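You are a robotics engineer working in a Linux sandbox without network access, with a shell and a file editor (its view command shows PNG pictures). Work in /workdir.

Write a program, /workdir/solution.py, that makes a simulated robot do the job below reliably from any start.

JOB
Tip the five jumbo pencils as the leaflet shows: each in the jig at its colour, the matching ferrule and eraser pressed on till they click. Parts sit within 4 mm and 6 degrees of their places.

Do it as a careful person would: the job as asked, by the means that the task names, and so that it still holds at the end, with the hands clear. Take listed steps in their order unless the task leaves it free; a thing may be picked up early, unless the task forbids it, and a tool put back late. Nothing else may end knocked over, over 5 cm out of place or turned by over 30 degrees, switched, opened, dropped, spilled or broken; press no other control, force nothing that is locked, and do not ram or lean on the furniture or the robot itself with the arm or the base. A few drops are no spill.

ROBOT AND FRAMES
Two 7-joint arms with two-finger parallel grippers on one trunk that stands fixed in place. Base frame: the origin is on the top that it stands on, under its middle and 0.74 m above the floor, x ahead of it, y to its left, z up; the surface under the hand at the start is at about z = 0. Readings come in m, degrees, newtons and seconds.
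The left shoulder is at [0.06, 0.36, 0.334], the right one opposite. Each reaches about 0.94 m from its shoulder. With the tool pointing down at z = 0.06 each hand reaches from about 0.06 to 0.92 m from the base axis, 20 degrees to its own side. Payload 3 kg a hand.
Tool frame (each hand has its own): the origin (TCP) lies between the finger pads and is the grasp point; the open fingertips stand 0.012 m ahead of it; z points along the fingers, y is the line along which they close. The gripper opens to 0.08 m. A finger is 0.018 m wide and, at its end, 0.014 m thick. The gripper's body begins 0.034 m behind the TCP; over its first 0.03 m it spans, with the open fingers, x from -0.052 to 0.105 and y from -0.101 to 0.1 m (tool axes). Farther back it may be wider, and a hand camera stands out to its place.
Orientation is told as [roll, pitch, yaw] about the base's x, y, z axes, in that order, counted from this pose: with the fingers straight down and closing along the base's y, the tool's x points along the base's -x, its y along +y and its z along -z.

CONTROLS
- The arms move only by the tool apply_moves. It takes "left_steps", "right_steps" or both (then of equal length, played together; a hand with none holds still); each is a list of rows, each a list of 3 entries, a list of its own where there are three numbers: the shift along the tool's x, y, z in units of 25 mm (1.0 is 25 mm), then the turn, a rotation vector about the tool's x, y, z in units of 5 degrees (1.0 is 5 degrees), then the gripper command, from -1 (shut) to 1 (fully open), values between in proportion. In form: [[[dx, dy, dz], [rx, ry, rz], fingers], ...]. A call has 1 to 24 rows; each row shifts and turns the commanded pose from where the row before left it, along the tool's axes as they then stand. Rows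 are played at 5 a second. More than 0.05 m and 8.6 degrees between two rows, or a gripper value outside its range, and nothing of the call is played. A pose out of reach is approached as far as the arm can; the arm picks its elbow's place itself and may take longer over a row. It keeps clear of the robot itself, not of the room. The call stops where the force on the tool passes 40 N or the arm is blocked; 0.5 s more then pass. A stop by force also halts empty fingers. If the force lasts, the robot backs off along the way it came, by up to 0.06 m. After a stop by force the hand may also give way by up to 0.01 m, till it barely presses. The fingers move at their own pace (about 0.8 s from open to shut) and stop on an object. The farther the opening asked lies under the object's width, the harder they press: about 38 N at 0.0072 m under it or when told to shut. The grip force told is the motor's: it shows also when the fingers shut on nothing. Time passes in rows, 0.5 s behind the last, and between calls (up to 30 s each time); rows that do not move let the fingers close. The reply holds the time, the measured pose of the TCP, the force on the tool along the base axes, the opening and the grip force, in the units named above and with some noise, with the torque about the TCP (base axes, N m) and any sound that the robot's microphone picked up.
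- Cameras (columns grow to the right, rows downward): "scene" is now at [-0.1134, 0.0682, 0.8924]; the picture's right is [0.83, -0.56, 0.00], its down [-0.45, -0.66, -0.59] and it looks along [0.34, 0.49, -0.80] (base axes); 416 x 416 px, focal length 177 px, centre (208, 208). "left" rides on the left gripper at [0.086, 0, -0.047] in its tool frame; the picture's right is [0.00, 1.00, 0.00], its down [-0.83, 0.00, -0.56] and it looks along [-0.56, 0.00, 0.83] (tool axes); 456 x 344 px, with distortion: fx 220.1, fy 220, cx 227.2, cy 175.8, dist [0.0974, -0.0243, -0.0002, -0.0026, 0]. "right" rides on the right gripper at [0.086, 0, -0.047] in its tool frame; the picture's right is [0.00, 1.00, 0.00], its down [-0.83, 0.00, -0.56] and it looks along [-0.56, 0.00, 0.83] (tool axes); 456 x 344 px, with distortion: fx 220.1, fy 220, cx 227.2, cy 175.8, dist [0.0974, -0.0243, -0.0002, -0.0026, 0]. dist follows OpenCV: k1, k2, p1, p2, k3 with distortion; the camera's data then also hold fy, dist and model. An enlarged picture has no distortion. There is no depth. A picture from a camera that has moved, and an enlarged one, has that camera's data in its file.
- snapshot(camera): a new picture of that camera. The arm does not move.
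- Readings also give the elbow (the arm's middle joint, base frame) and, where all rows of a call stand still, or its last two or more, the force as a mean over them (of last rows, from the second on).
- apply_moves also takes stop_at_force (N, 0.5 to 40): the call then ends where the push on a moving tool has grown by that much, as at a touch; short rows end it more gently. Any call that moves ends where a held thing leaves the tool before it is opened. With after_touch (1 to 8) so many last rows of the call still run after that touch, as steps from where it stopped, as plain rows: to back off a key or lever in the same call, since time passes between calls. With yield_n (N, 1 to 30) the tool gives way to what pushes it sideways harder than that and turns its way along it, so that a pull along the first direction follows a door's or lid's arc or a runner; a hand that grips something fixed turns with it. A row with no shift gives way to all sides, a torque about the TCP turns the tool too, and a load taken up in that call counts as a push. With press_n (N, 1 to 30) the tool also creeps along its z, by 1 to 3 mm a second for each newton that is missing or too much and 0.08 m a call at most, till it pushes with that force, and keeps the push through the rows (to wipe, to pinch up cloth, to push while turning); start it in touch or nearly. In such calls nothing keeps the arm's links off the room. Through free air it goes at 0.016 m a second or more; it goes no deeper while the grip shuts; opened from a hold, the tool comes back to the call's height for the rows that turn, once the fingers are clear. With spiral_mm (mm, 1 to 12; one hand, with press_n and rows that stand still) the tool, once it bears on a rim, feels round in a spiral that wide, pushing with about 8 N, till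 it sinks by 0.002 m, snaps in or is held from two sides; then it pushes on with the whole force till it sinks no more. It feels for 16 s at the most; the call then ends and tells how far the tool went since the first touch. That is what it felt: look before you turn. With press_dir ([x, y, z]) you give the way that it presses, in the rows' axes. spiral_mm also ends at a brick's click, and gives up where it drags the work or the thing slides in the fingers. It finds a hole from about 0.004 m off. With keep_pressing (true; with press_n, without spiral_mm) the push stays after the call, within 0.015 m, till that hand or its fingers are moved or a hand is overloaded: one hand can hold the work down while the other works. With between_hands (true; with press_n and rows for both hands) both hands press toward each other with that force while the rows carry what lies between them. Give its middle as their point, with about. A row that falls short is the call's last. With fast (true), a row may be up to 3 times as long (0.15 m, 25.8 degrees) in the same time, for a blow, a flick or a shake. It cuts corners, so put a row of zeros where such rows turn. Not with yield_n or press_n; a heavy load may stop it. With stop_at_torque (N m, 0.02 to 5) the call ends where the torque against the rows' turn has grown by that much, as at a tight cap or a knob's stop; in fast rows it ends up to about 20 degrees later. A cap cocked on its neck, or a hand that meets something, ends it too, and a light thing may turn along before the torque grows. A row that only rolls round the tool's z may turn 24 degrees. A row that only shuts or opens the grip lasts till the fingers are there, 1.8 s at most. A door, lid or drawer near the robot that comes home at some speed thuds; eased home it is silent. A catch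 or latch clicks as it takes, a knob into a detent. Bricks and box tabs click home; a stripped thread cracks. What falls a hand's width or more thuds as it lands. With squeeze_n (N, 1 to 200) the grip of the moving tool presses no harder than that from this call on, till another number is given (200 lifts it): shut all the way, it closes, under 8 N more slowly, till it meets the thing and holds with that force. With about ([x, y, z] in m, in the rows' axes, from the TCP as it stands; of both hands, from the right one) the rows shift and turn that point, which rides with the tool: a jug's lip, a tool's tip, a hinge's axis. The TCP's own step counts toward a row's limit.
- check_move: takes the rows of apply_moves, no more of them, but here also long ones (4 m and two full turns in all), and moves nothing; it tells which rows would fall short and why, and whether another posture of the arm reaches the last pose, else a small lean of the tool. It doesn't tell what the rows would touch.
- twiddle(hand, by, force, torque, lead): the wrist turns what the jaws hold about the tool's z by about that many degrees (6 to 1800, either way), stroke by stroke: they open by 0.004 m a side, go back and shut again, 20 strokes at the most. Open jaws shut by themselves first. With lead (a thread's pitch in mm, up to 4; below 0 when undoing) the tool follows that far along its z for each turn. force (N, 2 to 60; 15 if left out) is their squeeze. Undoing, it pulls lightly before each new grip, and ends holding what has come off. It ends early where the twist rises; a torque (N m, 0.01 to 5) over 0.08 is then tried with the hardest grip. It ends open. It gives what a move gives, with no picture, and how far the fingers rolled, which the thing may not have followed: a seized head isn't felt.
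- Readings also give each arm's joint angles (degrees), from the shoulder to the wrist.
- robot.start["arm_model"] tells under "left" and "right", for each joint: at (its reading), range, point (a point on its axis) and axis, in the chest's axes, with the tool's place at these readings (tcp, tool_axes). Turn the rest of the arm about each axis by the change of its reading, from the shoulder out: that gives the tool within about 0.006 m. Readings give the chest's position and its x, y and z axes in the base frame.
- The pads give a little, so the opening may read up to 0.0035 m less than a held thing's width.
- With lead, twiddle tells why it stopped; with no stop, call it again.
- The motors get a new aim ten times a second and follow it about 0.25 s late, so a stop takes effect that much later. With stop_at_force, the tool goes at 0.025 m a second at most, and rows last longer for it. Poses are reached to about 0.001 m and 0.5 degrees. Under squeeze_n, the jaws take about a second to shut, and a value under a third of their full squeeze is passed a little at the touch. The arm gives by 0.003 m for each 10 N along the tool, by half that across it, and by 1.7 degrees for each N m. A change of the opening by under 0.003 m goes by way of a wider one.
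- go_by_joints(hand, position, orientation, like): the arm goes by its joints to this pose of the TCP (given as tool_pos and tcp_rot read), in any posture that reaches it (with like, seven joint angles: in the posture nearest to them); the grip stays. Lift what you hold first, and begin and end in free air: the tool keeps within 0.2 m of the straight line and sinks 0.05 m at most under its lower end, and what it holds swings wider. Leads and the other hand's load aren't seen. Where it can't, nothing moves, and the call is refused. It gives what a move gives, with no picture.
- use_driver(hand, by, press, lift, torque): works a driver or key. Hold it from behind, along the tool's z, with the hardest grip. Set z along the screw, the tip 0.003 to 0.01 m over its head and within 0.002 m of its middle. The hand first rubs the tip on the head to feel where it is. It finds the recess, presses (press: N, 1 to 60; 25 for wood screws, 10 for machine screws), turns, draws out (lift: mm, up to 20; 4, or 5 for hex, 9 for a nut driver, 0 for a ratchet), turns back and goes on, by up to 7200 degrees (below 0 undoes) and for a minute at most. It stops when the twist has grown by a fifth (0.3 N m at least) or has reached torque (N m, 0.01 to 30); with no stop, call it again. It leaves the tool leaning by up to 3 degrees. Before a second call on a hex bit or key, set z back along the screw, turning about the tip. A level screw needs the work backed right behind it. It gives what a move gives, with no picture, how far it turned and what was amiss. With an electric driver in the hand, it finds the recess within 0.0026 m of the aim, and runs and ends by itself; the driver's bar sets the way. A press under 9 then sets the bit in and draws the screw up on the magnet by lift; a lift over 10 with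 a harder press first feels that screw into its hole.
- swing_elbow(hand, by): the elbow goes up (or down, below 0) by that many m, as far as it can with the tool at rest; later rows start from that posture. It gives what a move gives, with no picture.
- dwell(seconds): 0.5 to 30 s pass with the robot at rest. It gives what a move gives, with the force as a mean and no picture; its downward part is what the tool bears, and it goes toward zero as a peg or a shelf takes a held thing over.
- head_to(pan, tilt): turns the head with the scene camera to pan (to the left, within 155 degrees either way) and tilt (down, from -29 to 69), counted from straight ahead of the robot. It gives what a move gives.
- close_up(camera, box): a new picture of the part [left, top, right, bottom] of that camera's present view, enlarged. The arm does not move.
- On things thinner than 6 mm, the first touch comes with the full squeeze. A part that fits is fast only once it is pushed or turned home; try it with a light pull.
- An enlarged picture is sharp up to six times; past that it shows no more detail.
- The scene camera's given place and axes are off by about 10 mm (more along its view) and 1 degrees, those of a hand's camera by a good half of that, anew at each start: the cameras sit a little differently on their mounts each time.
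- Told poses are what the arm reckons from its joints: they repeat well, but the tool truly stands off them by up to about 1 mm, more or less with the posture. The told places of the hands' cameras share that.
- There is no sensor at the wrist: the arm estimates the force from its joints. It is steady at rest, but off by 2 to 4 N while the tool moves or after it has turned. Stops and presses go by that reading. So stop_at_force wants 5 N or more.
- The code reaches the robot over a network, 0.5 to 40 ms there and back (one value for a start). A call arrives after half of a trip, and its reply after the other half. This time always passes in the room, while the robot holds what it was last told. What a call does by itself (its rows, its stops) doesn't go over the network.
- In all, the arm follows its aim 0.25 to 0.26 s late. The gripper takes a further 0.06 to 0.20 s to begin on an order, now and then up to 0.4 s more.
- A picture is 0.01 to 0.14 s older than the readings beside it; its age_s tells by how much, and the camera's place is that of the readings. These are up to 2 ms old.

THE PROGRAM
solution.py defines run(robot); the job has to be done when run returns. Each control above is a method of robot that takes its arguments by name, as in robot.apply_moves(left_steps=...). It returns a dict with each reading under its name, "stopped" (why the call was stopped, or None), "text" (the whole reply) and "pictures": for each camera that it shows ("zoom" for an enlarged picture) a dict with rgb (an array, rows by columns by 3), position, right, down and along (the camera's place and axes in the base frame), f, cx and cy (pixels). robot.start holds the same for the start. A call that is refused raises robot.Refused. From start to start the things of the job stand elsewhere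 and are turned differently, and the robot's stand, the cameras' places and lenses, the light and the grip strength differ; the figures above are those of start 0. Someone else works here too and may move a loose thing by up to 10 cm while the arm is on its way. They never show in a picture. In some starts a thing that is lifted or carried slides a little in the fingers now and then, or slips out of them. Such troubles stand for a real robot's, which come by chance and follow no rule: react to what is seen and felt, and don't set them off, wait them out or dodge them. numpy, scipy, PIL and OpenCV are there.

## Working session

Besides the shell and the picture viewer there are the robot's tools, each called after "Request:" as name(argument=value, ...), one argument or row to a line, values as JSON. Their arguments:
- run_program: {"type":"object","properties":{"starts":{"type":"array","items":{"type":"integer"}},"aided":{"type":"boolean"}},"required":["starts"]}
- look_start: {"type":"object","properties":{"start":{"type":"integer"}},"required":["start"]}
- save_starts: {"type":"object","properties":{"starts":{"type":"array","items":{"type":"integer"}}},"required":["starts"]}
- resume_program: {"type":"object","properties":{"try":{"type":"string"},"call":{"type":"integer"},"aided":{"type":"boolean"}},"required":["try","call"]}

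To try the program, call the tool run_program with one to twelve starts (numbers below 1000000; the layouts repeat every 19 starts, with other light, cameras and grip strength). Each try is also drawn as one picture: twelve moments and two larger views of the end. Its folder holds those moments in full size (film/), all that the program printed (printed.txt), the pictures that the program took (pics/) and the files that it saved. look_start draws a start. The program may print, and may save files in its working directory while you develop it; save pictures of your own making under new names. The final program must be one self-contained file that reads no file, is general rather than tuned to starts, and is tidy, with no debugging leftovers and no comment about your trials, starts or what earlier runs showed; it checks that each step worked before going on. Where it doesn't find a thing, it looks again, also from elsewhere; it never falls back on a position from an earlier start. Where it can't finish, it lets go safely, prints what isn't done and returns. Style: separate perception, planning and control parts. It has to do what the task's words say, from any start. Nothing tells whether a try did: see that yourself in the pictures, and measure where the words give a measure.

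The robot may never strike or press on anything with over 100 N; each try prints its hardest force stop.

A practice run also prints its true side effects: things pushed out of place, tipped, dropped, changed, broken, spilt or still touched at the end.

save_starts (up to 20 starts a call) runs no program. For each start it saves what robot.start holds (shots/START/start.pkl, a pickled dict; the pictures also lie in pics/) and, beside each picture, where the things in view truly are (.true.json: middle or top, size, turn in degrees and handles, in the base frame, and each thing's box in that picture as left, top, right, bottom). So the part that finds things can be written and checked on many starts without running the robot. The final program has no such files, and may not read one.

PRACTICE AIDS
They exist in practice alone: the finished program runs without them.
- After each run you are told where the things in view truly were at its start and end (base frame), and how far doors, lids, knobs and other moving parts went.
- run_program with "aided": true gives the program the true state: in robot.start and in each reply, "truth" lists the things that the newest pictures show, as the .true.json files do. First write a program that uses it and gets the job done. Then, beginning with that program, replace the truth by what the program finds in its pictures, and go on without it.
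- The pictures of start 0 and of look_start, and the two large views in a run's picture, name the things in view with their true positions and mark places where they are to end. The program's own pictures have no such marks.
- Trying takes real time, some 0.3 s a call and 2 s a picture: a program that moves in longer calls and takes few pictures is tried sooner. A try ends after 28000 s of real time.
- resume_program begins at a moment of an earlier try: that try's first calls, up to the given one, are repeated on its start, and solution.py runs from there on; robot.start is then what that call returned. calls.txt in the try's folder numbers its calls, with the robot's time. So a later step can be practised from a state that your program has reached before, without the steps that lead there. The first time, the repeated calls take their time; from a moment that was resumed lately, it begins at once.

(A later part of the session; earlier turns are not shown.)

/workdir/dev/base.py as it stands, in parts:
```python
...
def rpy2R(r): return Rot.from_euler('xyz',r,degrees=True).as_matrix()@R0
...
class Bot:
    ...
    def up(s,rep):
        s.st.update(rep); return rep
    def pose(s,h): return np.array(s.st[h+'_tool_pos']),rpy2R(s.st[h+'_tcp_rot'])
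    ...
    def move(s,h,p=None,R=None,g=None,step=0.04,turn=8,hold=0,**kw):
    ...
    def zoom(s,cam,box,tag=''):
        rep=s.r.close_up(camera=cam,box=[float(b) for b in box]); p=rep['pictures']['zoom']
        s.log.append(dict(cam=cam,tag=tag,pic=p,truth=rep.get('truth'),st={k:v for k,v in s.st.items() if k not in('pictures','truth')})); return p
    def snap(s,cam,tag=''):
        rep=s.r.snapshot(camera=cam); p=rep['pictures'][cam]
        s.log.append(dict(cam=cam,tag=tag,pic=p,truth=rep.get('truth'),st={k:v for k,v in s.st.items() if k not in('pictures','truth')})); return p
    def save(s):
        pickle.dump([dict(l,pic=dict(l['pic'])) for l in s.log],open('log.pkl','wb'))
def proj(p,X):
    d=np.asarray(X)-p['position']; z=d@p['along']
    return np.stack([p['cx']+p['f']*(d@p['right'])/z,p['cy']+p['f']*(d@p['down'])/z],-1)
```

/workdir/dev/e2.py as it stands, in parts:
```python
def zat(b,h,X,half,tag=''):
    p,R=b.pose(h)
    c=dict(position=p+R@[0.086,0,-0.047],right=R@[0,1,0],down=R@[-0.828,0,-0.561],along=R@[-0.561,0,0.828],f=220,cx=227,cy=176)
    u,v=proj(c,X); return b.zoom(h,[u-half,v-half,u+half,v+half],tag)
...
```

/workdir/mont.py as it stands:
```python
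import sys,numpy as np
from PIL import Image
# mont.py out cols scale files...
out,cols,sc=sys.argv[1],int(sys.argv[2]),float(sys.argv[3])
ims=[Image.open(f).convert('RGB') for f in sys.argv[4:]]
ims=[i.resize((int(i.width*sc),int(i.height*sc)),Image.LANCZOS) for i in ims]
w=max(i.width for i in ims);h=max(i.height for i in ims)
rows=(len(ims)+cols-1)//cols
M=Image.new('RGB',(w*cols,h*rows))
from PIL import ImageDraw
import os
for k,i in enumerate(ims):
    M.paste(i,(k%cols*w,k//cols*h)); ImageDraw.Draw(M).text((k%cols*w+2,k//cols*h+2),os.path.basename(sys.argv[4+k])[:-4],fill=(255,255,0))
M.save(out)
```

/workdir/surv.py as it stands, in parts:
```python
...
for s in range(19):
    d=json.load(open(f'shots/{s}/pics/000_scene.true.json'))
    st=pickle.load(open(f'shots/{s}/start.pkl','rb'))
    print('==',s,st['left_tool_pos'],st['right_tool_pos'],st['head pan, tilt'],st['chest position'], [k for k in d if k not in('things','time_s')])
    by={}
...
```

Request:
run_program(
  starts=[10,11,12,13,14,15,16,17,18],
  aided=true,
)

```text
start 10: the program ran to its end; ended at 11 s after 21 calls; force stops 0; side effects: none; picture: runs/007_start10/film.png
truly, at the start (base frame, m): jumbo pencil middle [0.244, 0.193, 0.077], turned 31.0 degrees; leaflet middle [0.529, 0.014, 0.133], turned -92.0 degrees; leaflet middle [0.559, -0.62, 0.133], turned -90.0 degrees; tip board middle [0.262, -0.273, 0.006], turned -89.0 degrees
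truly, at the end (base frame, m): jumbo pencil middle [0.283, 0.208, 0.077], turned -69.0 degrees; jumbo pencil middle [0.165, 0.164, 0.077], turned -44.0 degrees; jumbo pencil middle [0.323, 0.223, 0.077], turned -19.0 degrees; jumbo pencil middle [0.205, 0.178, 0.077], turned 6.0 degrees; jumbo pencil middle [0.244, 0.193, 0.077], turned 31.0 degrees; ferrule middle [0.195, -0.092, 0.009], turned 43.0 degrees; eraser plug middle [0.325, -0.015, 0.011], turned -102.0 degrees; ferrule middle [0.334, -0.051, 0.009], turned 124.0 degrees; eraser plug middle [0.291, -0.017, 0.011], turned -133.0 degrees; ferrule middle [0.262, -0.251, 0.017], turned -89.0 degrees; eraser plug middle [0.195, -0.04, 0.011], turned -97.0 degrees; eraser plug middle [0.384, -0.178, 0.011], turned 160.0 degrees; ferrule middle [0.15, -0.044, 0.009], turned 83.0 degrees; leaflet middle [0.529, 0.014, 0.133], turned -92.0 degrees; tip board middle [0.262, -0.273, 0.006], turned -89.0 degrees

start 11: the program ran to its end; ended at 11 s after 21 calls; force stops 0; side effects: none; picture: runs/007_start11/film.png
truly, at the start (base frame, m): jumbo pencil middle [0.33, 0.224, 0.077], turned -88.0 degrees; jumbo pencil middle [0.204, 0.22, 0.077], turned -63.0 degrees; jumbo pencil middle [0.372, 0.226, 0.077], turned -38.0 degrees; jumbo pencil middle [0.246, 0.221, 0.077], turned -13.0 degrees; jumbo pencil middle [0.288, 0.223, 0.077], turned 12.0 degrees; ferrule middle [0.492, -0.282, 0.009], turned 152.0 degrees; ferrule middle [0.461, -0.174, 0.009], turned 62.0 degrees; leaflet middle [0.603, -0.019, 0.133], turned -92.0 degrees; leaflet middle [0.609, -0.57, 0.133], turned -90.0 degrees; jumbo pencil block middle [0.288, 0.223, 0.016], turned -88.0 degrees
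truly, at the end (base frame, m): jumbo pencil middle [0.33, 0.224, 0.077], turned -88.0 degrees; jumbo pencil middle [0.204, 0.22, 0.077], turned -63.0 degrees; jumbo pencil middle [0.372, 0.226, 0.077], turned -38.0 degrees; jumbo pencil middle [0.246, 0.221, 0.077], turned -13.0 degrees; jumbo pencil middle [0.288, 0.223, 0.077], turned 12.0 degrees; ferrule middle [0.283, -0.29, 0.009], turned 66.0 degrees; eraser plug middle [0.162, -0.221, 0.011], turned -128.0 degrees; ferrule middle [0.492, -0.282, 0.009], turned 152.0 degrees; eraser plug middle [0.425, -0.131, 0.011], turned 130.0 degrees; ferrule middle [0.313, -0.147, 0.009], turned -74.0 degrees; eraser plug middle [0.427, 0.104, 0.011], turned -120.0 degrees; eraser plug middle [0.331, -0.282, 0.011], turned 84.0 degrees; ferrule middle [0.461, -0.174, 0.009], turned 62.0 degrees; eraser plug middle [0.366, 0.089, 0.011], turned -131.0 degrees; leaflet middle [0.603, -0.019, 0.133], turned -92.0 degrees; tip board middle [0.305, -0.205, 0.006], turned -90.0 degrees

start 12: the program ran to its end; ended at 15 s after 21 calls; force stops 0; side effects: none; picture: runs/007_start12/film.png
truly, at the start (base frame, m): jumbo pencil middle [0.397, 0.305, 0.077], turned -109.0 degrees; jumbo pencil middle [0.278, 0.346, 0.077], turned -84.0 degrees; jumbo pencil middle [0.436, 0.291, 0.077], turned -59.0 degrees; jumbo pencil middle [0.317, 0.332, 0.077], turned -34.0 degrees; jumbo pencil middle [0.357, 0.318, 0.077], turned -9.0 degrees; eraser plug middle [0.423, 0.202, 0.011], turned 154.0 degrees; ferrule middle [0.448, -0.125, 0.009], turned -57.0 degrees; leaflet middle [0.606, 0.015, 0.133], turned -95.0 degrees; jumbo pencil block middle [0.357, 0.318, 0.016], turned -109.0 degrees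; tip board middle [0.305, -0.155, 0.006], turned -90.0 degrees
truly, at the end (base frame, m): jumbo pencil middle [0.397, 0.305, 0.077], turned -109.0 degrees; jumbo pencil middle [0.278, 0.346, 0.077], turned -84.0 degrees; jumbo pencil middle [0.436, 0.291, 0.077], turned -59.0 degrees; jumbo pencil middle [0.317, 0.332, 0.077], turned -34.0 degrees; jumbo pencil middle [0.357, 0.318, 0.077], turned -9.0 degrees; ferrule middle [0.263, -0.133, 0.017], turned -90.0 degrees; eraser plug middle [0.423, 0.202, 0.011], turned 154.0 degrees; ferrule middle [0.448, -0.125, 0.009], turned -57.0 degrees; eraser plug middle [0.24, 0.047, 0.011], turned -111.0 degrees; ferrule middle [0.153, -0.002, 0.009], turned -157.0 degrees; eraser plug middle [0.159, -0.202, 0.011], turned 89.0 degrees; ferrule middle [0.206, -0.058, 0.009], turned 13.0 degrees; eraser plug middle [0.153, 0.065, 0.011], turned 162.0 degrees; ferrule middle [0.404, -0.002, 0.009], turned 156.0 degrees; eraser plug middle [0.4, -0.045, 0.011], turned -99.0 degrees; leaflet middle [0.606, 0.015, 0.133], turned -95.0 degrees

start 13: the program ran to its end; ended at 12 s after 21 calls; force stops 0; side effects: none; picture: runs/007_start13/film.png
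truly, at the start (base frame, m): leaflet middle [0.506, 0.145, 0.133], turned -84.0 degrees; leaflet middle [0.609, -0.57, 0.133], turned -90.0 degrees; tip board middle [0.305, -0.205, 0.006], turned -90.0 degrees
truly, at the end (base frame, m): jumbo pencil middle [0.254, 0.26, 0.077], turned -60.0 degrees; jumbo pencil middle [0.145, 0.197, 0.077], turned -35.0 degrees; jumbo pencil middle [0.291, 0.281, 0.077], turned -10.0 degrees; jumbo pencil middle [0.182, 0.218, 0.077], turned 15.0 degrees; jumbo pencil middle [0.218, 0.239, 0.077], turned 40.0 degrees; ferrule middle [0.191, -0.267, 0.009], turned 108.0 degrees; eraser plug middle [0.462, -0.129, 0.011], turned -49.0 degrees; ferrule middle [0.405, -0.131, 0.009], turned 154.0 degrees; ferrule middle [0.321, -0.139, 0.007], turned 23.0 degrees; eraser plug middle [0.222, -0.149, 0.011], turned 138.0 degrees; ferrule middle [0.184, -0.133, 0.009], turned -131.0 degrees; eraser plug middle [0.141, -0.064, 0.011], turned 3.0 degrees; ferrule middle [0.365, -0.119, 0.009], turned 104.0 degrees; eraser plug middle [0.194, -0.012, 0.011], turned -141.0 degrees; tip board middle [0.305, -0.205, 0.006], turned -90.0 degrees; leaflet middle [0.506, 0.145, 0.133], turned -84.0 degrees

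start 14: the program ran to its end; ended at 11 s after 21 calls; force stops 0; side effects: none; picture: runs/007_start14/film.png
truly, at the start (base frame, m): jumbo pencil middle [0.293, 0.227, 0.077], turned -84.0 degrees; jumbo pencil middle [0.168, 0.214, 0.077], turned -59.0 degrees; jumbo pencil middle [0.335, 0.231, 0.077], turned -34.0 degrees; jumbo pencil middle [0.21, 0.218, 0.077], turned -9.0 degrees; jumbo pencil middle [0.251, 0.222, 0.077], turned 16.0 degrees; leaflet middle [0.532, 0.103, 0.133], turned -89.0 degrees; rusty cutter middle [0.39, -0.42, 0.021], turned -90.0 degrees; rusty cutter middle [0.39, -0.48, 0.021], turned -90.0 degrees; leaflet middle [0.609, -0.62, 0.133], turned -90.0 degrees; tip board middle [0.319, -0.27, 0.006], turned -87.0 degrees
truly, at the end (base frame, m): jumbo pencil middle [0.293, 0.227, 0.077], turned -84.0 degrees; jumbo pencil middle [0.168, 0.214, 0.077], turned -59.0 degrees; jumbo pencil middle [0.335, 0.231, 0.077], turned -34.0 degrees; jumbo pencil middle [0.21, 0.218, 0.077], turned -9.0 degrees; jumbo pencil middle [0.251, 0.222, 0.077], turned 16.0 degrees; ferrule middle [0.166, -0.126, 0.009], turned -13.0 degrees; eraser plug middle [0.351, -0.192, 0.011], turned -19.0 degrees; ferrule middle [0.408, -0.155, 0.009], turned 115.0 degrees; eraser plug middle [0.367, -0.008, 0.011], turned -38.0 degrees; ferrule middle [0.255, -0.168, 0.009], turned -122.0 degrees; eraser plug middle [0.203, -0.082, 0.011], turned 82.0 degrees; ferrule middle [0.138, -0.056, 0.009], turned -117.0 degrees; eraser plug middle [0.339, -0.369, 0.011], turned -98.0 degrees; ferrule middle [0.36, -0.246, 0.017], turned -87.0 degrees; eraser plug middle [0.397, -0.054, 0.011], turned 125.0 degrees; leaflet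 middle [0.532, 0.103, 0.133], turned -89.0 degrees

start 15: the program ran to its end; ended at 12 s after 21 calls; force stops 0; side effects: none; picture: runs/007_start15/film.png
truly, at the start (base frame, m): jumbo pencil middle [0.136, 0.166, 0.077], turned -34.0 degrees; jumbo pencil middle [0.281, 0.252, 0.077], turned -9.0 degrees; jumbo pencil middle [0.172, 0.188, 0.077], turned 16.0 degrees; jumbo pencil middle [0.209, 0.209, 0.077], turned 41.0 degrees; leaflet middle [0.564, 0.14, 0.133], turned -89.0 degrees; tip board middle [0.255, -0.205, 0.006], turned -90.0 degrees; jumbo pencil block middle [0.209, 0.209, 0.016], turned -59.0 degrees
truly, at the end (base frame, m): jumbo pencil middle [0.245, 0.23, 0.077], turned -59.0 degrees; jumbo pencil middle [0.136, 0.166, 0.077], turned -34.0 degrees; jumbo pencil middle [0.281, 0.252, 0.077], turned -9.0 degrees; jumbo pencil middle [0.172, 0.188, 0.077], turned 16.0 degrees; jumbo pencil middle [0.209, 0.209, 0.077], turned 41.0 degrees; eraser plug middle [0.323, -0.026, 0.011], turned 88.0 degrees; ferrule middle [0.266, -0.313, 0.009], turned -72.0 degrees; eraser plug middle [0.365, -0.055, 0.011], turned 178.0 degrees; ferrule middle [0.252, -0.143, 0.007], turned 6.0 degrees; eraser plug middle [0.379, -0.091, 0.011], turned -90.0 degrees; ferrule middle [0.318, -0.064, 0.009], turned 104.0 degrees; eraser plug middle [0.19, -0.316, 0.011], turned -118.0 degrees; tip board middle [0.255, -0.205, 0.006], turned -90.0 degrees; leaflet middle [0.564, 0.14, 0.133], turned -89.0 degrees; rusty cutter middle [0.34, -0.37, 0.021], turned -90.0 degrees

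start 16: the program ran to its end; ended at 12 s after 21 calls; force stops 0; side effects: none; picture: runs/007_start16/film.png
truly, at the start (base frame, m): jumbo pencil middle [0.243, 0.228, 0.077], turned -78.0 degrees; jumbo pencil middle [0.284, 0.236, 0.077], turned -28.0 degrees; jumbo pencil middle [0.161, 0.21, 0.077], turned -3.0 degrees; jumbo pencil middle [0.202, 0.219, 0.077], turned 22.0 degrees; eraser plug middle [0.376, -0.076, 0.011], turned -121.0 degrees; ferrule middle [0.424, -0.049, 0.009], turned -106.0 degrees; eraser plug middle [0.438, -0.364, 0.011], turned -46.0 degrees; leaflet middle [0.596, -0.036, 0.133], turned -86.0 degrees; tip board middle [0.305, -0.255, 0.006], turned -90.0 degrees; rusty cutter middle [0.39, -0.42, 0.021], turned -90.0 degrees; rusty cutter middle [0.39, -0.48, 0.021], turned -90.0 degrees; cutter board middle [0.27, -0.45, 0.012], turned -90.0 degrees
truly, at the end (base frame, m): jumbo pencil middle [0.243, 0.228, 0.077], turned -78.0 degrees; jumbo pencil middle [0.284, 0.236, 0.077], turned -28.0 degrees; jumbo pencil middle [0.161, 0.21, 0.077], turned -3.0 degrees; jumbo pencil middle [0.202, 0.219, 0.077], turned 22.0 degrees; ferrule middle [0.234, -0.094, 0.009], turned -95.0 degrees; eraser plug middle [0.376, -0.076, 0.011], turned -121.0 degrees; ferrule middle [0.424, -0.049, 0.009], turned -106.0 degrees; eraser plug middle [0.136, -0.209, 0.011], turned -24.0 degrees; ferrule middle [0.367, -0.155, 0.009], turned -111.0 degrees; eraser plug middle [0.303, -0.34, 0.011], turned -94.0 degrees; ferrule middle [0.159, -0.261, 0.009], turned -116.0 degrees; eraser plug middle [0.154, -0.069, 0.011], turned 92.0 degrees; ferrule middle [0.243, -0.135, 0.009], turned -80.0 degrees; eraser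 plug middle [0.438, -0.364, 0.011], turned -46.0 degrees; leaflet middle [0.596, -0.036, 0.133], turned -86.0 degrees; tip board middle [0.305, -0.255, 0.006], turned -90.0 degrees

start 17: the program ran to its end; ended at 12 s after 21 calls; force stops 0; side effects: none; picture: runs/007_start17/film.png
truly, at the start (base frame, m): jumbo pencil middle [0.383, 0.213, 0.077], turned -96.0 degrees; jumbo pencil middle [0.258, 0.226, 0.077], turned -71.0 degrees; jumbo pencil middle [0.425, 0.208, 0.077], turned -46.0 degrees; jumbo pencil middle [0.299, 0.221, 0.077], turned -21.0 degrees; jumbo pencil middle [0.341, 0.217, 0.077], turned 4.0 degrees; ferrule middle [0.45, -0.072, 0.009], turned -167.0 degrees; eraser plug middle [0.479, -0.161, 0.011], turned -176.0 degrees; leaflet middle [0.587, 0.077, 0.133], turned -92.0 degrees; tip board middle [0.305, -0.255, 0.006], turned -90.0 degrees; jumbo pencil block middle [0.341, 0.217, 0.016], turned -96.0 degrees
truly, at the end (base frame, m): jumbo pencil middle [0.383, 0.213, 0.077], turned -96.0 degrees; jumbo pencil middle [0.258, 0.226, 0.077], turned -71.0 degrees; jumbo pencil middle [0.425, 0.208, 0.077], turned -46.0 degrees; jumbo pencil middle [0.299, 0.221, 0.077], turned -21.0 degrees; jumbo pencil middle [0.341, 0.217, 0.077], turned 4.0 degrees; ferrule middle [0.263, -0.352, 0.009], turned 138.0 degrees; eraser plug middle [0.215, -0.002, 0.011], turned 151.0 degrees; ferrule middle [0.45, -0.072, 0.009], turned -167.0 degrees; eraser plug middle [0.179, -0.374, 0.011], turned -150.0 degrees; ferrule middle [0.202, -0.173, 0.009], turned 66.0 degrees; eraser plug middle [0.185, -0.136, 0.011], turned 38.0 degrees; ferrule middle [0.161, -0.286, 0.009], turned -33.0 degrees; eraser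 plug middle [0.216, -0.119, 0.011], turned -148.0 degrees; ferrule middle [0.347, -0.233, 0.017], turned -90.0 degrees; eraser plug middle [0.479, -0.161, 0.011], turned -176.0 degrees; leaflet middle [0.587, 0.077, 0.133], turned -92.0 degrees

start 18: the program ran to its end; ended at 11 s after 21 calls; force stops 0; side effects: none; picture: runs/007_start18/film.png
truly, at the start (base frame, m): ferrule middle [0.441, -0.135, 0.009], turned -148.0 degrees; ferrule middle [0.405, -0.276, 0.017], turned -89.0 degrees; eraser plug middle [0.422, -0.456, 0.011], turned 150.0 degrees; leaflet middle [0.605, 0.027, 0.133], turned -88.0 degrees; leaflet middle [0.609, -0.67, 0.133], turned -90.0 degrees; tip board middle [0.405, -0.298, 0.006], turned -89.0 degrees; jumbo pencil block middle [0.36, 0.159, 0.016], turned -107.0 degrees; cutter board middle [0.27, -0.5, 0.012], turned -90.0 degrees
truly, at the end (base frame, m): jumbo pencil middle [0.4, 0.147, 0.077], turned -107.0 degrees; jumbo pencil middle [0.28, 0.184, 0.077], turned -82.0 degrees; jumbo pencil middle [0.441, 0.134, 0.077], turned -57.0 degrees; jumbo pencil middle [0.32, 0.172, 0.077], turned -32.0 degrees; jumbo pencil middle [0.36, 0.159, 0.077], turned -7.0 degrees; ferrule middle [0.223, -0.091, 0.009], turned -32.0 degrees; eraser plug middle [0.431, -0.057, 0.011], turned -121.0 degrees; ferrule middle [0.441, -0.135, 0.009], turned -148.0 degrees; eraser plug middle [0.257, -0.304, 0.011], turned -129.0 degrees; ferrule middle [0.405, -0.276, 0.017], turned -89.0 degrees; eraser plug middle [0.399, -0.037, 0.011], turned 94.0 degrees; ferrule middle [0.225, -0.303, 0.009], turned 77.0 degrees; eraser plug middle [0.422, -0.456, 0.011], turned 150.0 degrees; ferrule middle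 [0.244, -0.166, 0.009], turned 108.0 degrees; eraser plug middle [0.389, 0.031, 0.011], turned -53.0 degrees; leaflet middle [0.605, 0.027, 0.133], turned -88.0 degrees
```

```bash
cd /workdir; cat > dev/lay.py <<'E'
import pickle,glob,numpy as np,cv2,json
from PIL import Image
def projd(p,X):
    d=np.asarray(X)-p['position']; z=d@p['along']; x=(d@p['right'])/z; y=(d@p['down'])/z
    if 'dist' in p:
        k1,k2,p1,p2,_=p['dist']; r=x*x+y*y; r=np.minimum(r,2.2); s=1+k1*r+k2*r*r
        x,y=x*s+2*p1*x*y+p2*(r+2*x*x),y*s+p1*(r+2*y*y)+2*p2*x*y
    return np.stack([p['cx']+p['f']*x,p['cy']+p.get('fy',p['f'])*y],-1)
if __name__=='__main__':
  L={};ims=[]
  for s in range(19):
    log=pickle.load(open(glob.glob(f'runs/00[67]_start{s}/log.pkl')[0],'rb'))
    T={}
    for l in log:
        tr=l['truth']; tr=tr['things'] if isinstance(tr,dict) else tr
        for t in tr: T[(t['name'],tuple(t['centre']))]={k:v for k,v in t.items() if k!='box'}
    for t in json.load(open(f'shots/{s}/pics/000_scene.true.json'))['things']: T[(t['name'],tuple(t['centre']))]={k:v for k,v in t.items() if k!='box'}
    L[s]=list(T.values())
    names=[t['name'] for t in L[s]]
    print(s,names.count('ferrule'),names.count('eraser plug'),[(t['name'],t['centre'],t['tilt']) for t in L[s] if t['tilt']], log[0]['pic']['f'],log[3]['pic']['f'])
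    X,Y=np.meshgrid(np.arange(0.70,0.05,-0.0025),np.arange(0.8,-0.7,-0.0025),indexing='ij')
    P=np.stack([X,Y,0*X],-1); out=np.zeros(X.shape+(3,),np.uint8); best=np.full(X.shape,9.)
    for l in log:
        p=l['pic']
        if l['cam']=='scene' or 'dist' not in p: continue
        uv=projd(p,P).astype(np.float32); im=cv2.remap(p['rgb'],uv[...,0],uv[...,1],1)
        d=abs(Y-p['position'][1]); m=d<best; out[m]=im[m]; best[m]=d[m]
    for t in L[s]:
        if t['name'] in('ferrule','eraser plug'):
            cv2.circle(out,(int((0.8-t['centre'][1])/0.0025),int((0.7-t['centre'][0])/0.0025)),9,(255,0,0) if t['tilt'] else (255,255,255) if t['name']=='ferrule' else (0,255,255),1)
    cv2.putText(out,str(s),(2,15),0,0.6,(255,255,0))
    ims.append(out)
  ims+=[out*0]*2
  pickle.dump(L,open('dev/layouts.pkl','wb'))
  print({t['name']:t['size'] for s in L for t in L[s]})
  Image.fromarray(np.vstack([np.hstack(ims[i*3:i*3+3]) for i in range(7)])).save('pics/m.png')
E
python3 dev/lay.py
```

```text
0 5 5 [('ferrule', [0.328, 0.175, 0.007], 90)] 220.1 220.1
1 5 5 [('eraser plug', [0.309, -0.138, 0.005], 90)] 220.1 220.1
2 4 5 [] 220.1 220.1
3 5 5 [] 220.1 220.1
4 5 5 [] 220.1 220.1
5 5 5 [('ferrule', [0.26, -0.221, 0.007], 90)] 220.1 220.1
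6 5 5 [] 220.1 220.1
7 5 5 [] 220.1 220.1
8 5 5 [] 220.1 220.1
9 5 5 [] 220.1 220.1
10 5 5 [] 220.1 220.1
11 5 5 [] 220.1 220.1
12 5 5 [] 220.1 220.1
13 5 5 [('ferrule', [0.321, -0.139, 0.007], 90)] 220.1 220.1
14 5 5 [] 220.1 220.1
15 5 5 [('ferrule', [0.252, -0.143, 0.007], 90)] 220.1 220.1
16 5 5 [] 220.1 220.1
17 5 5 [] 220.1 220.1
18 5 5 [] 220.1 220.1
{'jumbo pencil': [0.014, 0.012, 0.138], 'eraser plug': [0.011, 0.011, 0.021], 'ferrule': [0.014, 0.014, 0.018], 'crank': [0.078, 0.023, 0.031], 'bell housing': [0.066, 0.066, 0.068], 'rusty cutter': [0.018, 0.018, 0.042], 'new cutter': [0.018, 0.018, 0.042], 'tip board': [0.09, 0.216, 0.012], 'scrap tray': [0.15, 0.11, 0.03], 'cutter board': [0.11, 0.05, 0.024], 'leaflet': [0.42, 0.193, 0.265], 'jumbo pencil block': [0.06, 0.216, 0.032]}
```

View /workdir/pics/m.png

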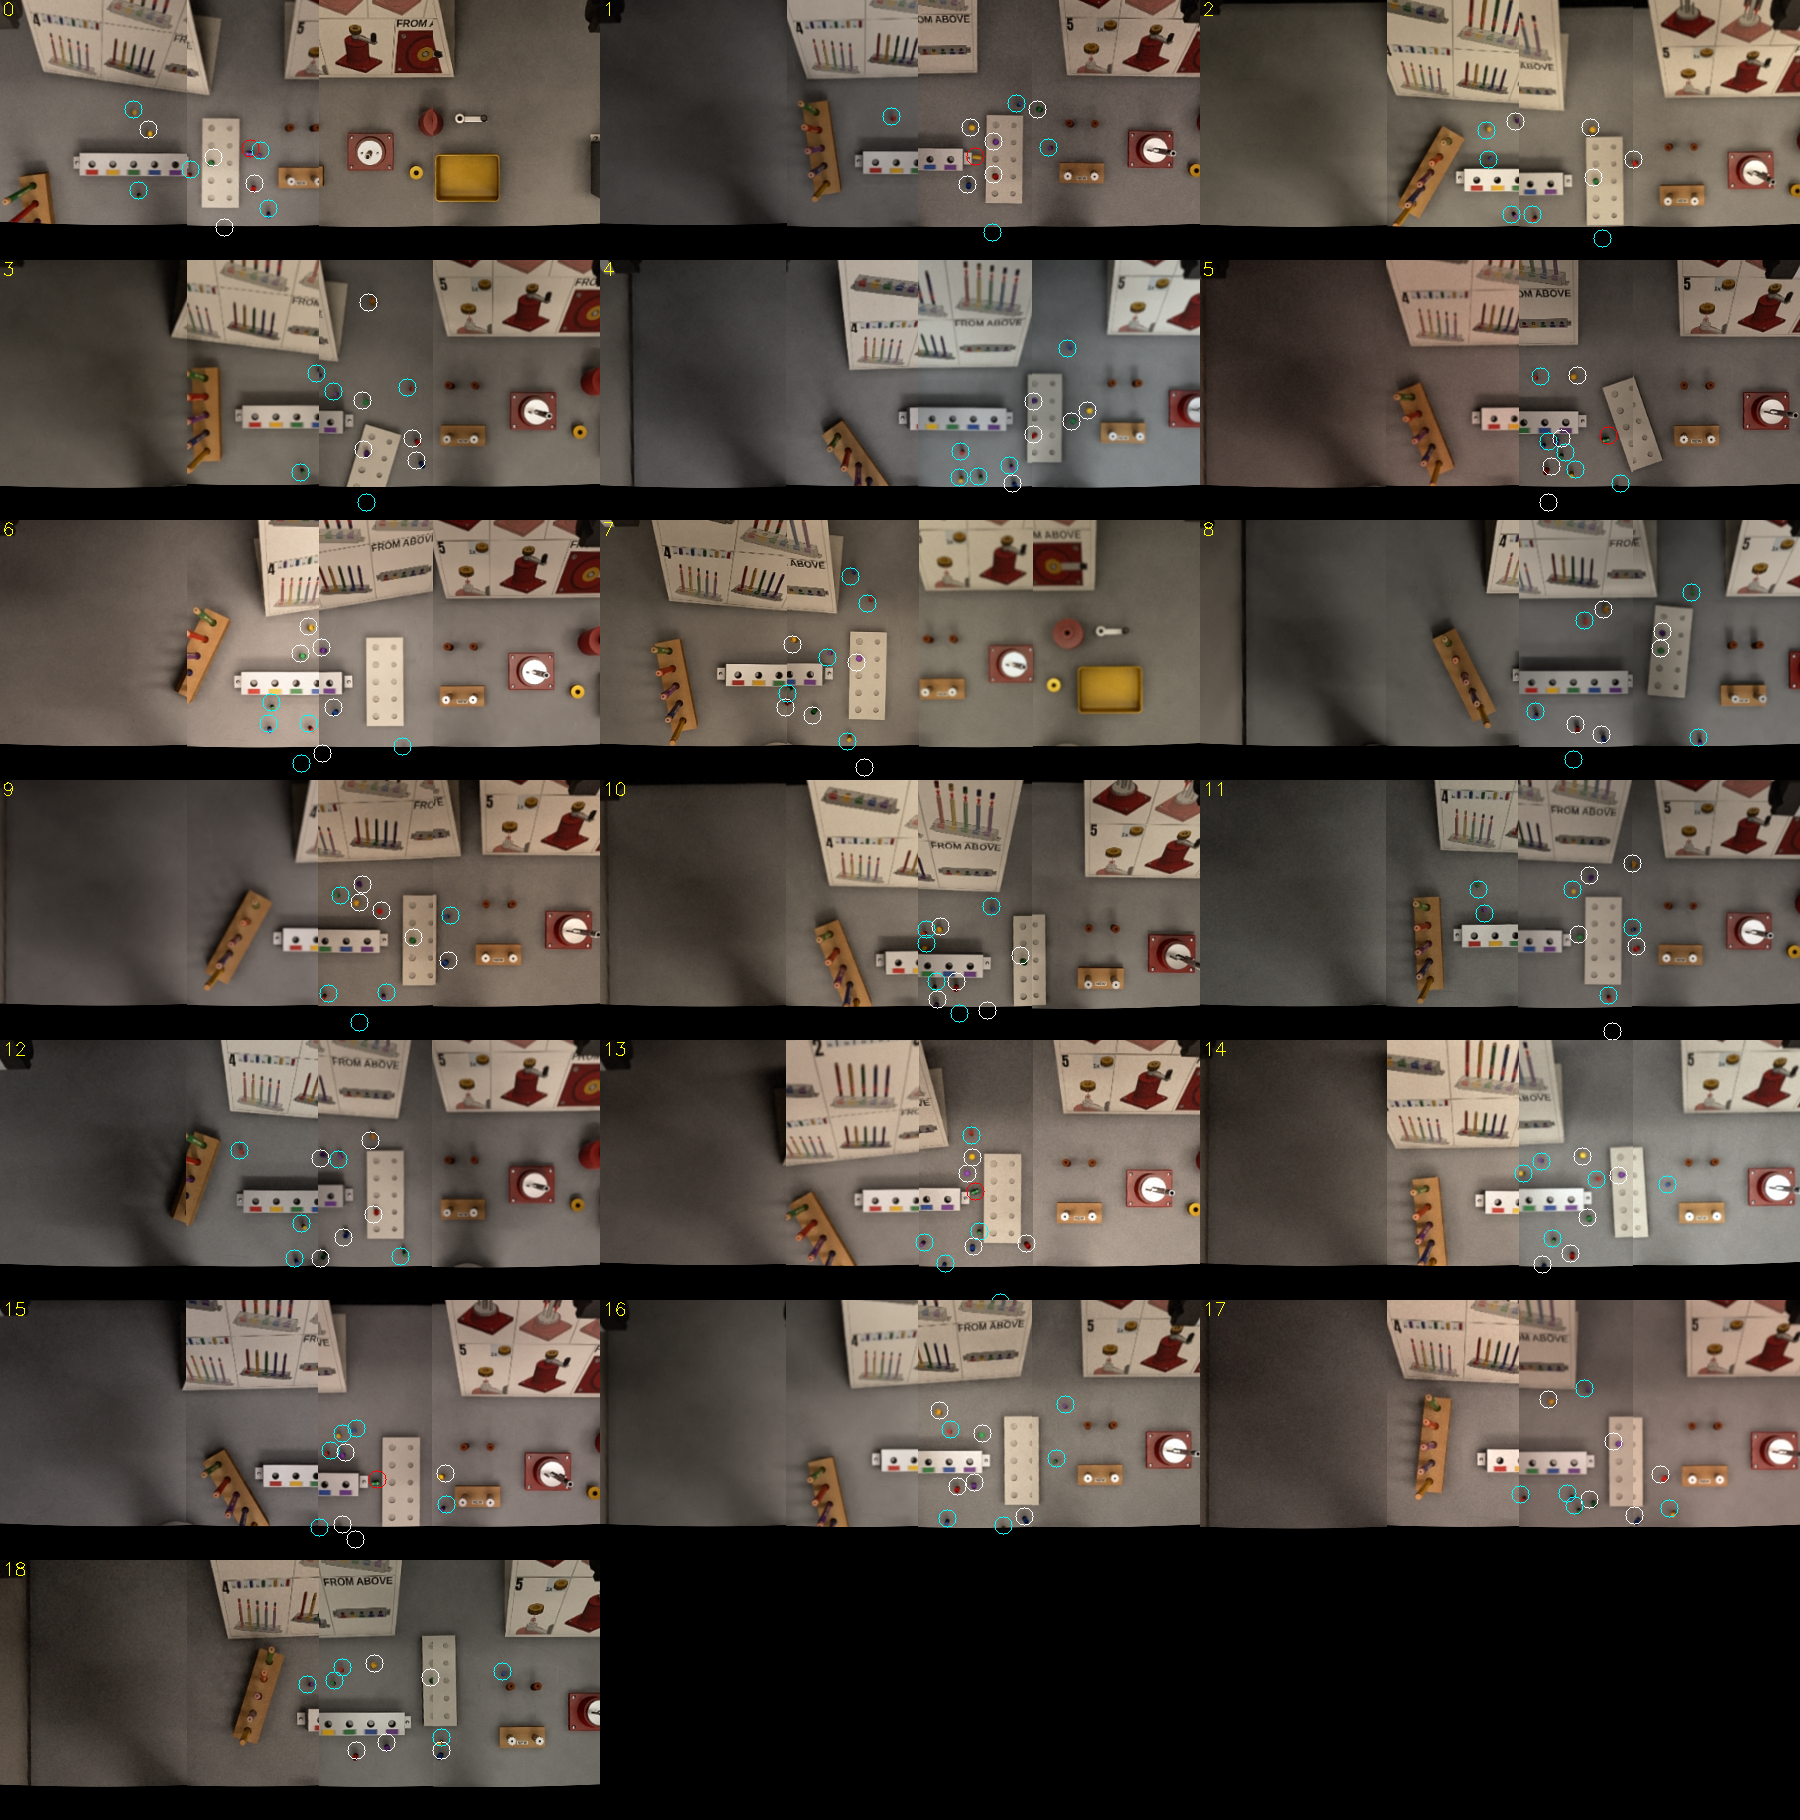

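```bash
cd /workdir; python3 -c "
import pickle
L=pickle.load(open('dev/layouts.pkl','rb'))
for s in L: print(s,[(t['name'][0],t['centre'][:2]) for t in L[s] if t['centre'][0]<0.145 or (t['centre'][0]<0.23 and abs(abs(t['centre'][1])-0.36)<0.13)])
"
cat > dev/hand.py <<'E'
import pickle,numpy as np,cv2
exec(open('dev/base.py').read())
log=pickle.load(open('runs/005_start1/log.pkl','rb'))
outs=[]
for i,ax,off in((1,0,0.0),(2,1,0.0),(3,1,-0.009)):
    l=log[i];p=l['pic'];T=np.array(l['st']['right_tool_pos']);R=rpy2R(l['st']['right_tcp_rot'])
    s=0.0004 if i<3 else 0.00016
    A,Z=np.meshgrid(np.arange(-300,300)*s,-(np.arange(480)[::-1]*s-0.02))
    P=T+A[...,None]*R[:,ax]+Z[...,None]*R[:,2]+off*R[:,1-ax]
    uv=proj(p,P).astype(np.float32); im=cv2.remap(p['rgb'],uv[...,0],uv[...,1],1)
    im=(255*(im/255.)**0.5).astype(np.uint8)
    st=0.02 if i<3 else 0.01
    for a in np.arange(-0.12,0.121,st):
        u=int(300+a/s); cv2.line(im,(u,0),(u,479),(255,0,0),1); cv2.putText(im,'%d'%round(a*1000),(u+1,10),0,0.35,(255,255,0))
    for z in np.arange(0,0.18,st):
        v=int(479-(z+0.02)/s); cv2.line(im,(0,v),(600,v),(0,160,0),1); cv2.putText(im,'%d'%round(z*1000),(1,v-1),0,0.35,(255,255,0))
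    outs.append(im)
cv2.imwrite('pics/m.png',np.hstack(outs)[...,::-1])
E
python3 dev/hand.py
```

```text
0 [('j', [0.088, 0.681]), ('j', [0.13, 0.686]), ('e', [0.225, 0.453]), ('f', [0.131, 0.239])]
1 [('e', [0.119, -0.181])]
2 [('j', [0.2, 0.265]), ('n', [0.22, -0.43]), ('e', [0.104, -0.207])]
3 [('j', [0.225, 0.278]), ('f', [0.199, -0.242]), ('e', [0.094, -0.115])]
4 [('j', [0.128, 0.118]), ('f', [0.14, -0.231])]
5 [('e', [0.142, -0.251]), ('f', [0.093, -0.07])]
6 [('f', [0.117, -0.007]), ('e', [0.091, 0.046]), ('e', [0.133, -0.205])]
7 [('f', [0.212, 0.27]), ('f', [0.081, 0.139])]
8 [('e', [0.156, -0.445]), ('e', [0.102, -0.133])]
9 [('e', [0.094, -0.099])]
10 [('n', [0.22, -0.42]), ('n', [0.22, -0.48]), ('f', [0.123, -0.168]), ('e', [0.117, -0.099])]
11 [('f', [0.07, -0.232])]
12 []
13 [('f', [0.191, -0.267]), ('e', [0.141, -0.064]), ('j', [0.218, 0.239]), ('e', [0.043, -0.2])]
14 [('f', [0.138, -0.056])]
15 [('j', [0.136, 0.166]), ('e', [0.19, -0.316]), ('n', [0.22, -0.43]), ('e', [0.132, 0.001]), ('f', [0.138, -0.057]), ('f', [0.101, -0.088])]
16 [('f', [0.159, -0.261]), ('e', [0.136, -0.209]), ('j', [0.12, 0.202])]
17 [('e', [0.179, -0.374]), ('f', [0.161, -0.286])]
18 [('f', [0.225, -0.303])]
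```

View /workdir/pics/m.png

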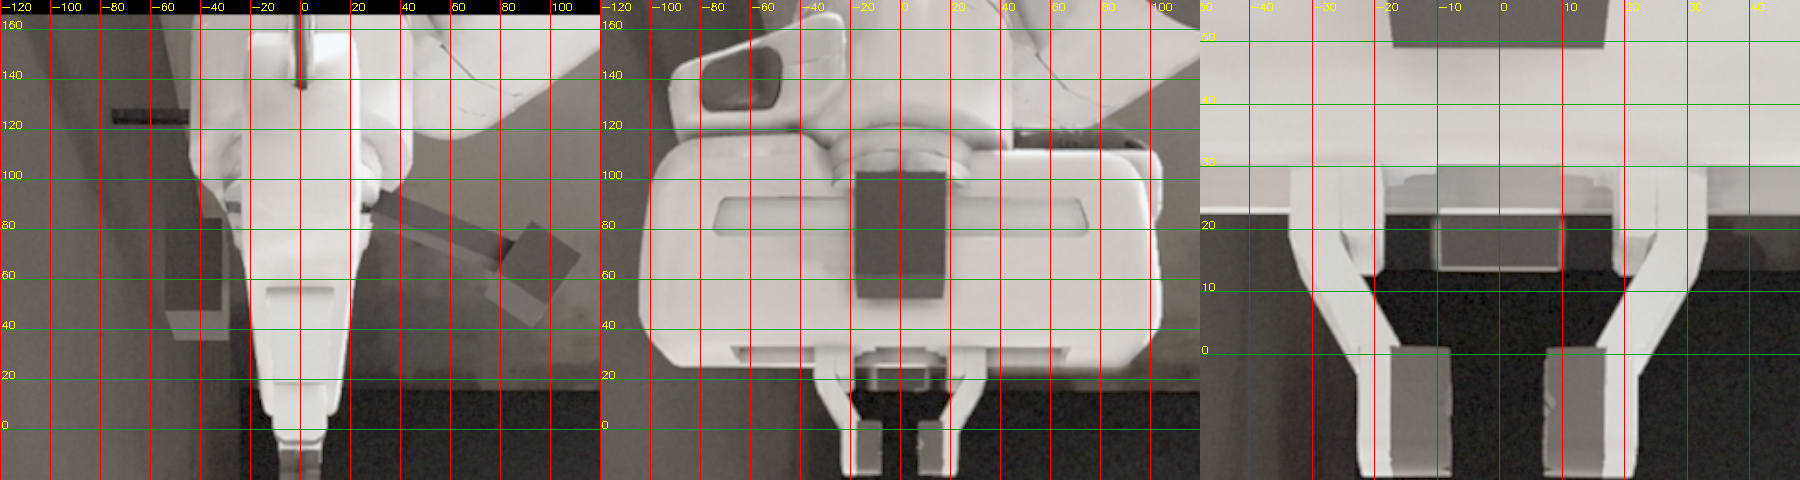

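```bash
cd /workdir; cat >> dev/base.py <<'E'
def zat(b,h,X,half,tag=''):
    p,R=b.pose(h)
    c=dict(position=p+R@[0.086,0,-0.047],right=R@[0,1,0],down=R@[-0.828,0,-0.561],along=R@[-0.561,0,0.828],f=220,cx=227,cy=176)
    u,v=proj(c,X); return b.zoom(h,[u-half,v-half*.754,u+half,v+half*.754],tag)
E
cat > dev/e4.py <<'E'
def run(robot):
    b=Bot(robot); h='left'
    b.move('right',[0.3,-0.55,0.4]); b.move(h,[0.45,0.25,0.36])
    J=np.array([0.31,0.02,0.035])
    b.move(h,J+[0,0,0.3])
    for d,r in (([0,0,0.16],[0,0,0]),([0,0,0.16],[0,0,50]),([0,0,0.16],[0,0,-60]),([0,0,0.16],[0,0,-120]),([0,0,0.16],[0,0,-175]),([0,0,0.16],[0,0,-90]),([0.1,0,0.16],[0,0,0]),([0.05,0.06,0.16],[0,0,0]),([0.05,-0.06,0.16],[0,0,0]),([0.05,0,0.10],[0,30,0]),([0.05,0,0.06],[0,0,0])):
        b.move(h,J+d,r,hold=2); print(b.st[h+'_tool_pos'],b.st[h+'_tcp_rot'],b.st[h+'_joint angles'])
        zat(b,h,J,140 if abs(r[2])%180>20 else 150,'cal')
    b.snap(h,'cal')
    for d in ([0,0,0],[0,0,0],[0.3,0,0],[0.3,0,0],[0.3,0,0],[0.3,0,0],[-0.3,0,0],[-0.3,0,0],[-0.3,0,0],[0,0.3,0],[0,0.3,0],[0,0.3,0],[0,-1,0],[0,0,1],[0,0,-1],[0,0,0],[0,0,10],[0,0,-10],[0,0,0]):
        rep=b.up(robot.apply_moves(left_steps=[[[x/25 for x in d],[0,0,0],1]]))
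        print(d,rep['time'],rep['left_tool_pos'],rep['left_tcp_rot'],rep['left_force'])
    print(robot.check_move(left_steps=[[[10,0,0],[0,0,0],1],[[0,0,7],[0,0,0],1]]))
    print(robot.check_move(left_steps=[[[1,0,0],[0,0,0],1]]))
    print(robot.check_move(left_steps=[[[1,0,0],[0,0,0],1],[[-30,0,0],[0,0,0],1]]))
    print(b.up(robot.go_by_joints(hand=h,position=[0.3,0.1,0.3],orientation=[0,0,-150],like=[45,-20,0,130,0,70,-100]))['text'][:260])
    p=b.snap('scene'); u,v=proj(p,[0.03,0,0]); b.zoom('scene',[u-50,v-50,u+50,v+50]); u,v=proj(p,[0.06,-0.3,0]); b.zoom('scene',[u-50,v-50,u+50,v+50])
    b.move(h,[0.40,0.0,0.35],[0,-40,-179]); b.snap(h);b.zoom(h,[114,60,342,232])
    b.move(h,[0.40,0.2,0.4],[0,0,-90]); b.move('right',[0.35,-0.3,0.4],[0,0,90]); b.move('right',[0.25,-0.2,0.3],[0,-30,125]); b.snap('right')
    b.save()
E
cat dev/base.py dev/e4.py > solution.py
```

```text
(no output)
```

Request:
run_program(
  starts=[1],
  aided=true,
)

```text
start 1: the program crashed; ended at 25 s after 17 calls; force stops 0; side effects: none; picture: runs/008_start1/film.png
truly, at the start (base frame, m): jumbo pencil middle [0.379, 0.249, 0.077], turned -81.0 degrees; jumbo pencil middle [0.255, 0.23, 0.077], turned -56.0 degrees; jumbo pencil middle [0.421, 0.256, 0.077], turned -31.0 degrees; jumbo pencil middle [0.296, 0.236, 0.077], turned -6.0 degrees; jumbo pencil middle [0.338, 0.243, 0.077], turned 19.0 degrees; ferrule middle [0.381, -0.125, 0.009], turned -88.0 degrees; ferrule middle [0.425, -0.293, 0.009], turned -144.0 degrees; eraser plug middle [0.441, -0.241, 0.011], turned 57.0 degrees; leaflet middle [0.61, 0.077, 0.133], turned -88.0 degrees; rusty cutter middle [0.39, -0.37, 0.021], turned -90.0 degrees; rusty cutter middle [0.39, -0.43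, 0.021], turned -90.0 degrees; tip board middle [0.305, -0.205, 0.006], turned -90.0 degrees; cutter board middle [0.27, -0.4, 0.012], turned -90.0 degrees; leaflet middle [0.609, -0.57, 0.133], turned -90.0 degrees; jumbo pencil block middle [0.338, 0.243, 0.016], turned -81.0 degrees
truly, at the end (base frame, m): jumbo pencil middle [0.379, 0.249, 0.077], turned -81.0 degrees; jumbo pencil middle [0.255, 0.23, 0.077], turned -56.0 degrees; jumbo pencil middle [0.421, 0.256, 0.077], turned -31.0 degrees; jumbo pencil middle [0.296, 0.236, 0.077], turned -6.0 degrees; jumbo pencil middle [0.338, 0.243, 0.077], turned 19.0 degrees; ferrule middle [0.263, -0.183, 0.017], turned -90.0 degrees; eraser plug middle [0.409, 0.071, 0.011], turned 115.0 degrees; ferrule middle [0.381, -0.125, 0.009], turned -88.0 degrees; eraser plug middle [0.309, -0.138, 0.005], turned 176.0 degrees; ferrule middle [0.425, -0.293, 0.009], turned -144.0 degrees; eraser plug middle [0.119, -0.181, 0.011], turned 151.0 degrees; ferrule middle [0.238, -0.118, 0.009], turned -160.0 degrees; eraser plug middle [0.441, -0.241, 0.011], turned 57.0 degrees; ferrule middle [0.347, -0.183, 0.017], turned -90.0 degrees; eraser plug middle [0.33, -0.322, 0.011], turned 87.0 degrees; leaflet middle [0.61, 0.077, 0.133], turned -88.0 degrees
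[0.3095, 0.0207, 0.195] [0.0, 0.0, 0.0] [20.0, -10.0, 34.7, 151.1, 9.3, 37.5, 46.9]
[0.3111, 0.02, 0.1944] [-0.2, 0.3, 50.1] [14.4, -10.5, 40.3, 151.0, 11.5, 37.3, 95.2]
[0.3098, 0.0197, 0.195] [0.2, 0.3, -60.0] [26.5, -9.0, 28.0, 150.8, 6.6, 37.7, -11.0]
[0.3097, 0.0197, 0.1947] [0.0, 0.0, -120.0] [32.5, -8.7, 21.8, 151.1, 5.4, 37.2, -70.2]
[0.31, 0.0198, 0.1946] [0.0, 0.0, -175.1] [37.6, -8.4, 16.6, 151.1, 4.0, 37.1, -124.4]
[0.3098, 0.0201, 0.1941] [0.0, 0.0, -89.9] [30.0, -8.9, 24.3, 151.1, 6.1, 37.1, -40.7]
[0.4106, 0.0197, 0.1964] [-0.1, 0.0, -0.2] [20.7, 2.0, 23.4, 138.7, -1.1, 39.4, 44.7]
Traceback (most recent call last):
  File "solution.py", line 51, in run
    zat(b,h,J,140 if abs(r[2])%180>20 else 150,'cal')
    ~~~^^^^^^^^^^^^^^^^^^^^^^^^^^^^^^^^^^^^^^^^^^^^^^
  File "solution.py", line 43, in zat
    u,v=proj(c,X); return b.zoom(h,[u-half,v-half*.754,u+half,v+half*.754],tag)
                          ~~~~~~^^^^^^^^^^^^^^^^^^^^^^^^^^^^^^^^^^^^^^^^^^^^^^^
  File "solution.py", line 30, in zoom
    rep=s.r.close_up(camera=cam,box=[float(b) for b in box]); p=rep['pictures']['zoom']
Refused: -109.76727898064328 is not a number from 0 to 344
```

```bash
cd /workdir; d=$(ls -d runs/* | tail -1); head -30 $d/printed.txt; python3 mont.py pics/m.png 4 1 $(ls $d/pics/*.png | grep -v 000_ | sed -n '1p;3p;11p;14,20p') && echo ok
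```

```text
[0.3095, 0.0207, 0.195] [0.0, 0.0, 0.0] [20.0, -10.0, 34.7, 151.1, 9.3, 37.5, 46.9]
[0.3111, 0.02, 0.1944] [-0.2, 0.3, 50.1] [14.4, -10.5, 40.3, 151.0, 11.5, 37.3, 95.2]
[0.3098, 0.0197, 0.195] [0.2, 0.3, -60.0] [26.5, -9.0, 28.0, 150.8, 6.6, 37.7, -11.0]
[0.3097, 0.0197, 0.1947] [0.0, 0.0, -120.0] [32.5, -8.7, 21.8, 151.1, 5.4, 37.2, -70.2]
[0.31, 0.0198, 0.1946] [0.0, 0.0, -175.1] [37.6, -8.4, 16.6, 151.1, 4.0, 37.1, -124.4]
[0.3098, 0.0201, 0.1941] [0.0, 0.0, -89.9] [30.0, -8.9, 24.3, 151.1, 6.1, 37.1, -40.7]
[0.4106, 0.0197, 0.1964] [-0.1, 0.0, -0.2] [20.7, 2.0, 23.4, 138.7, -1.1, 39.4, 44.7]
Traceback (most recent call last):
  File "solution.py", line 51, in run
    zat(b,h,J,140 if abs(r[2])%180>20 else 150,'cal')
    ~~~^^^^^^^^^^^^^^^^^^^^^^^^^^^^^^^^^^^^^^^^^^^^^^
  File "solution.py", line 43, in zat
    u,v=proj(c,X); return b.zoom(h,[u-half,v-half*.754,u+half,v+half*.754],tag)
                          ~~~~~~^^^^^^^^^^^^^^^^^^^^^^^^^^^^^^^^^^^^^^^^^^^^^^^
  File "solution.py", line 30, in zoom
    rep=s.r.close_up(camera=cam,box=[float(b) for b in box]); p=rep['pictures']['zoom']
Refused: -109.76727898064328 is not a number from 0 to 344
ok
```

View /workdir/pics/m.png

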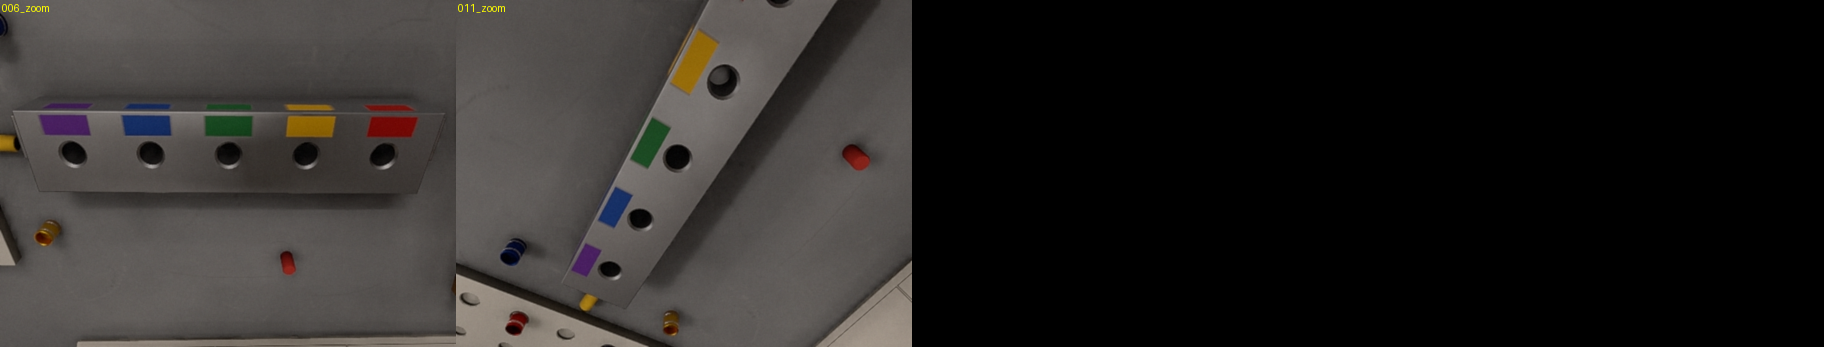

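```bash
cd /workdir; python3 - <<'E'
s=open('dev/base.py').read()
s=s.replace("u,v=proj(c,X); return","u,v=proj(c,X); u=np.clip(u,half,456-half); v=np.clip(v,half*.755,344-half*.755); return")
open('dev/base.py','w').write(s)
E
cat dev/base.py dev/e4.py > solution.py
```

```text
(no output)
```

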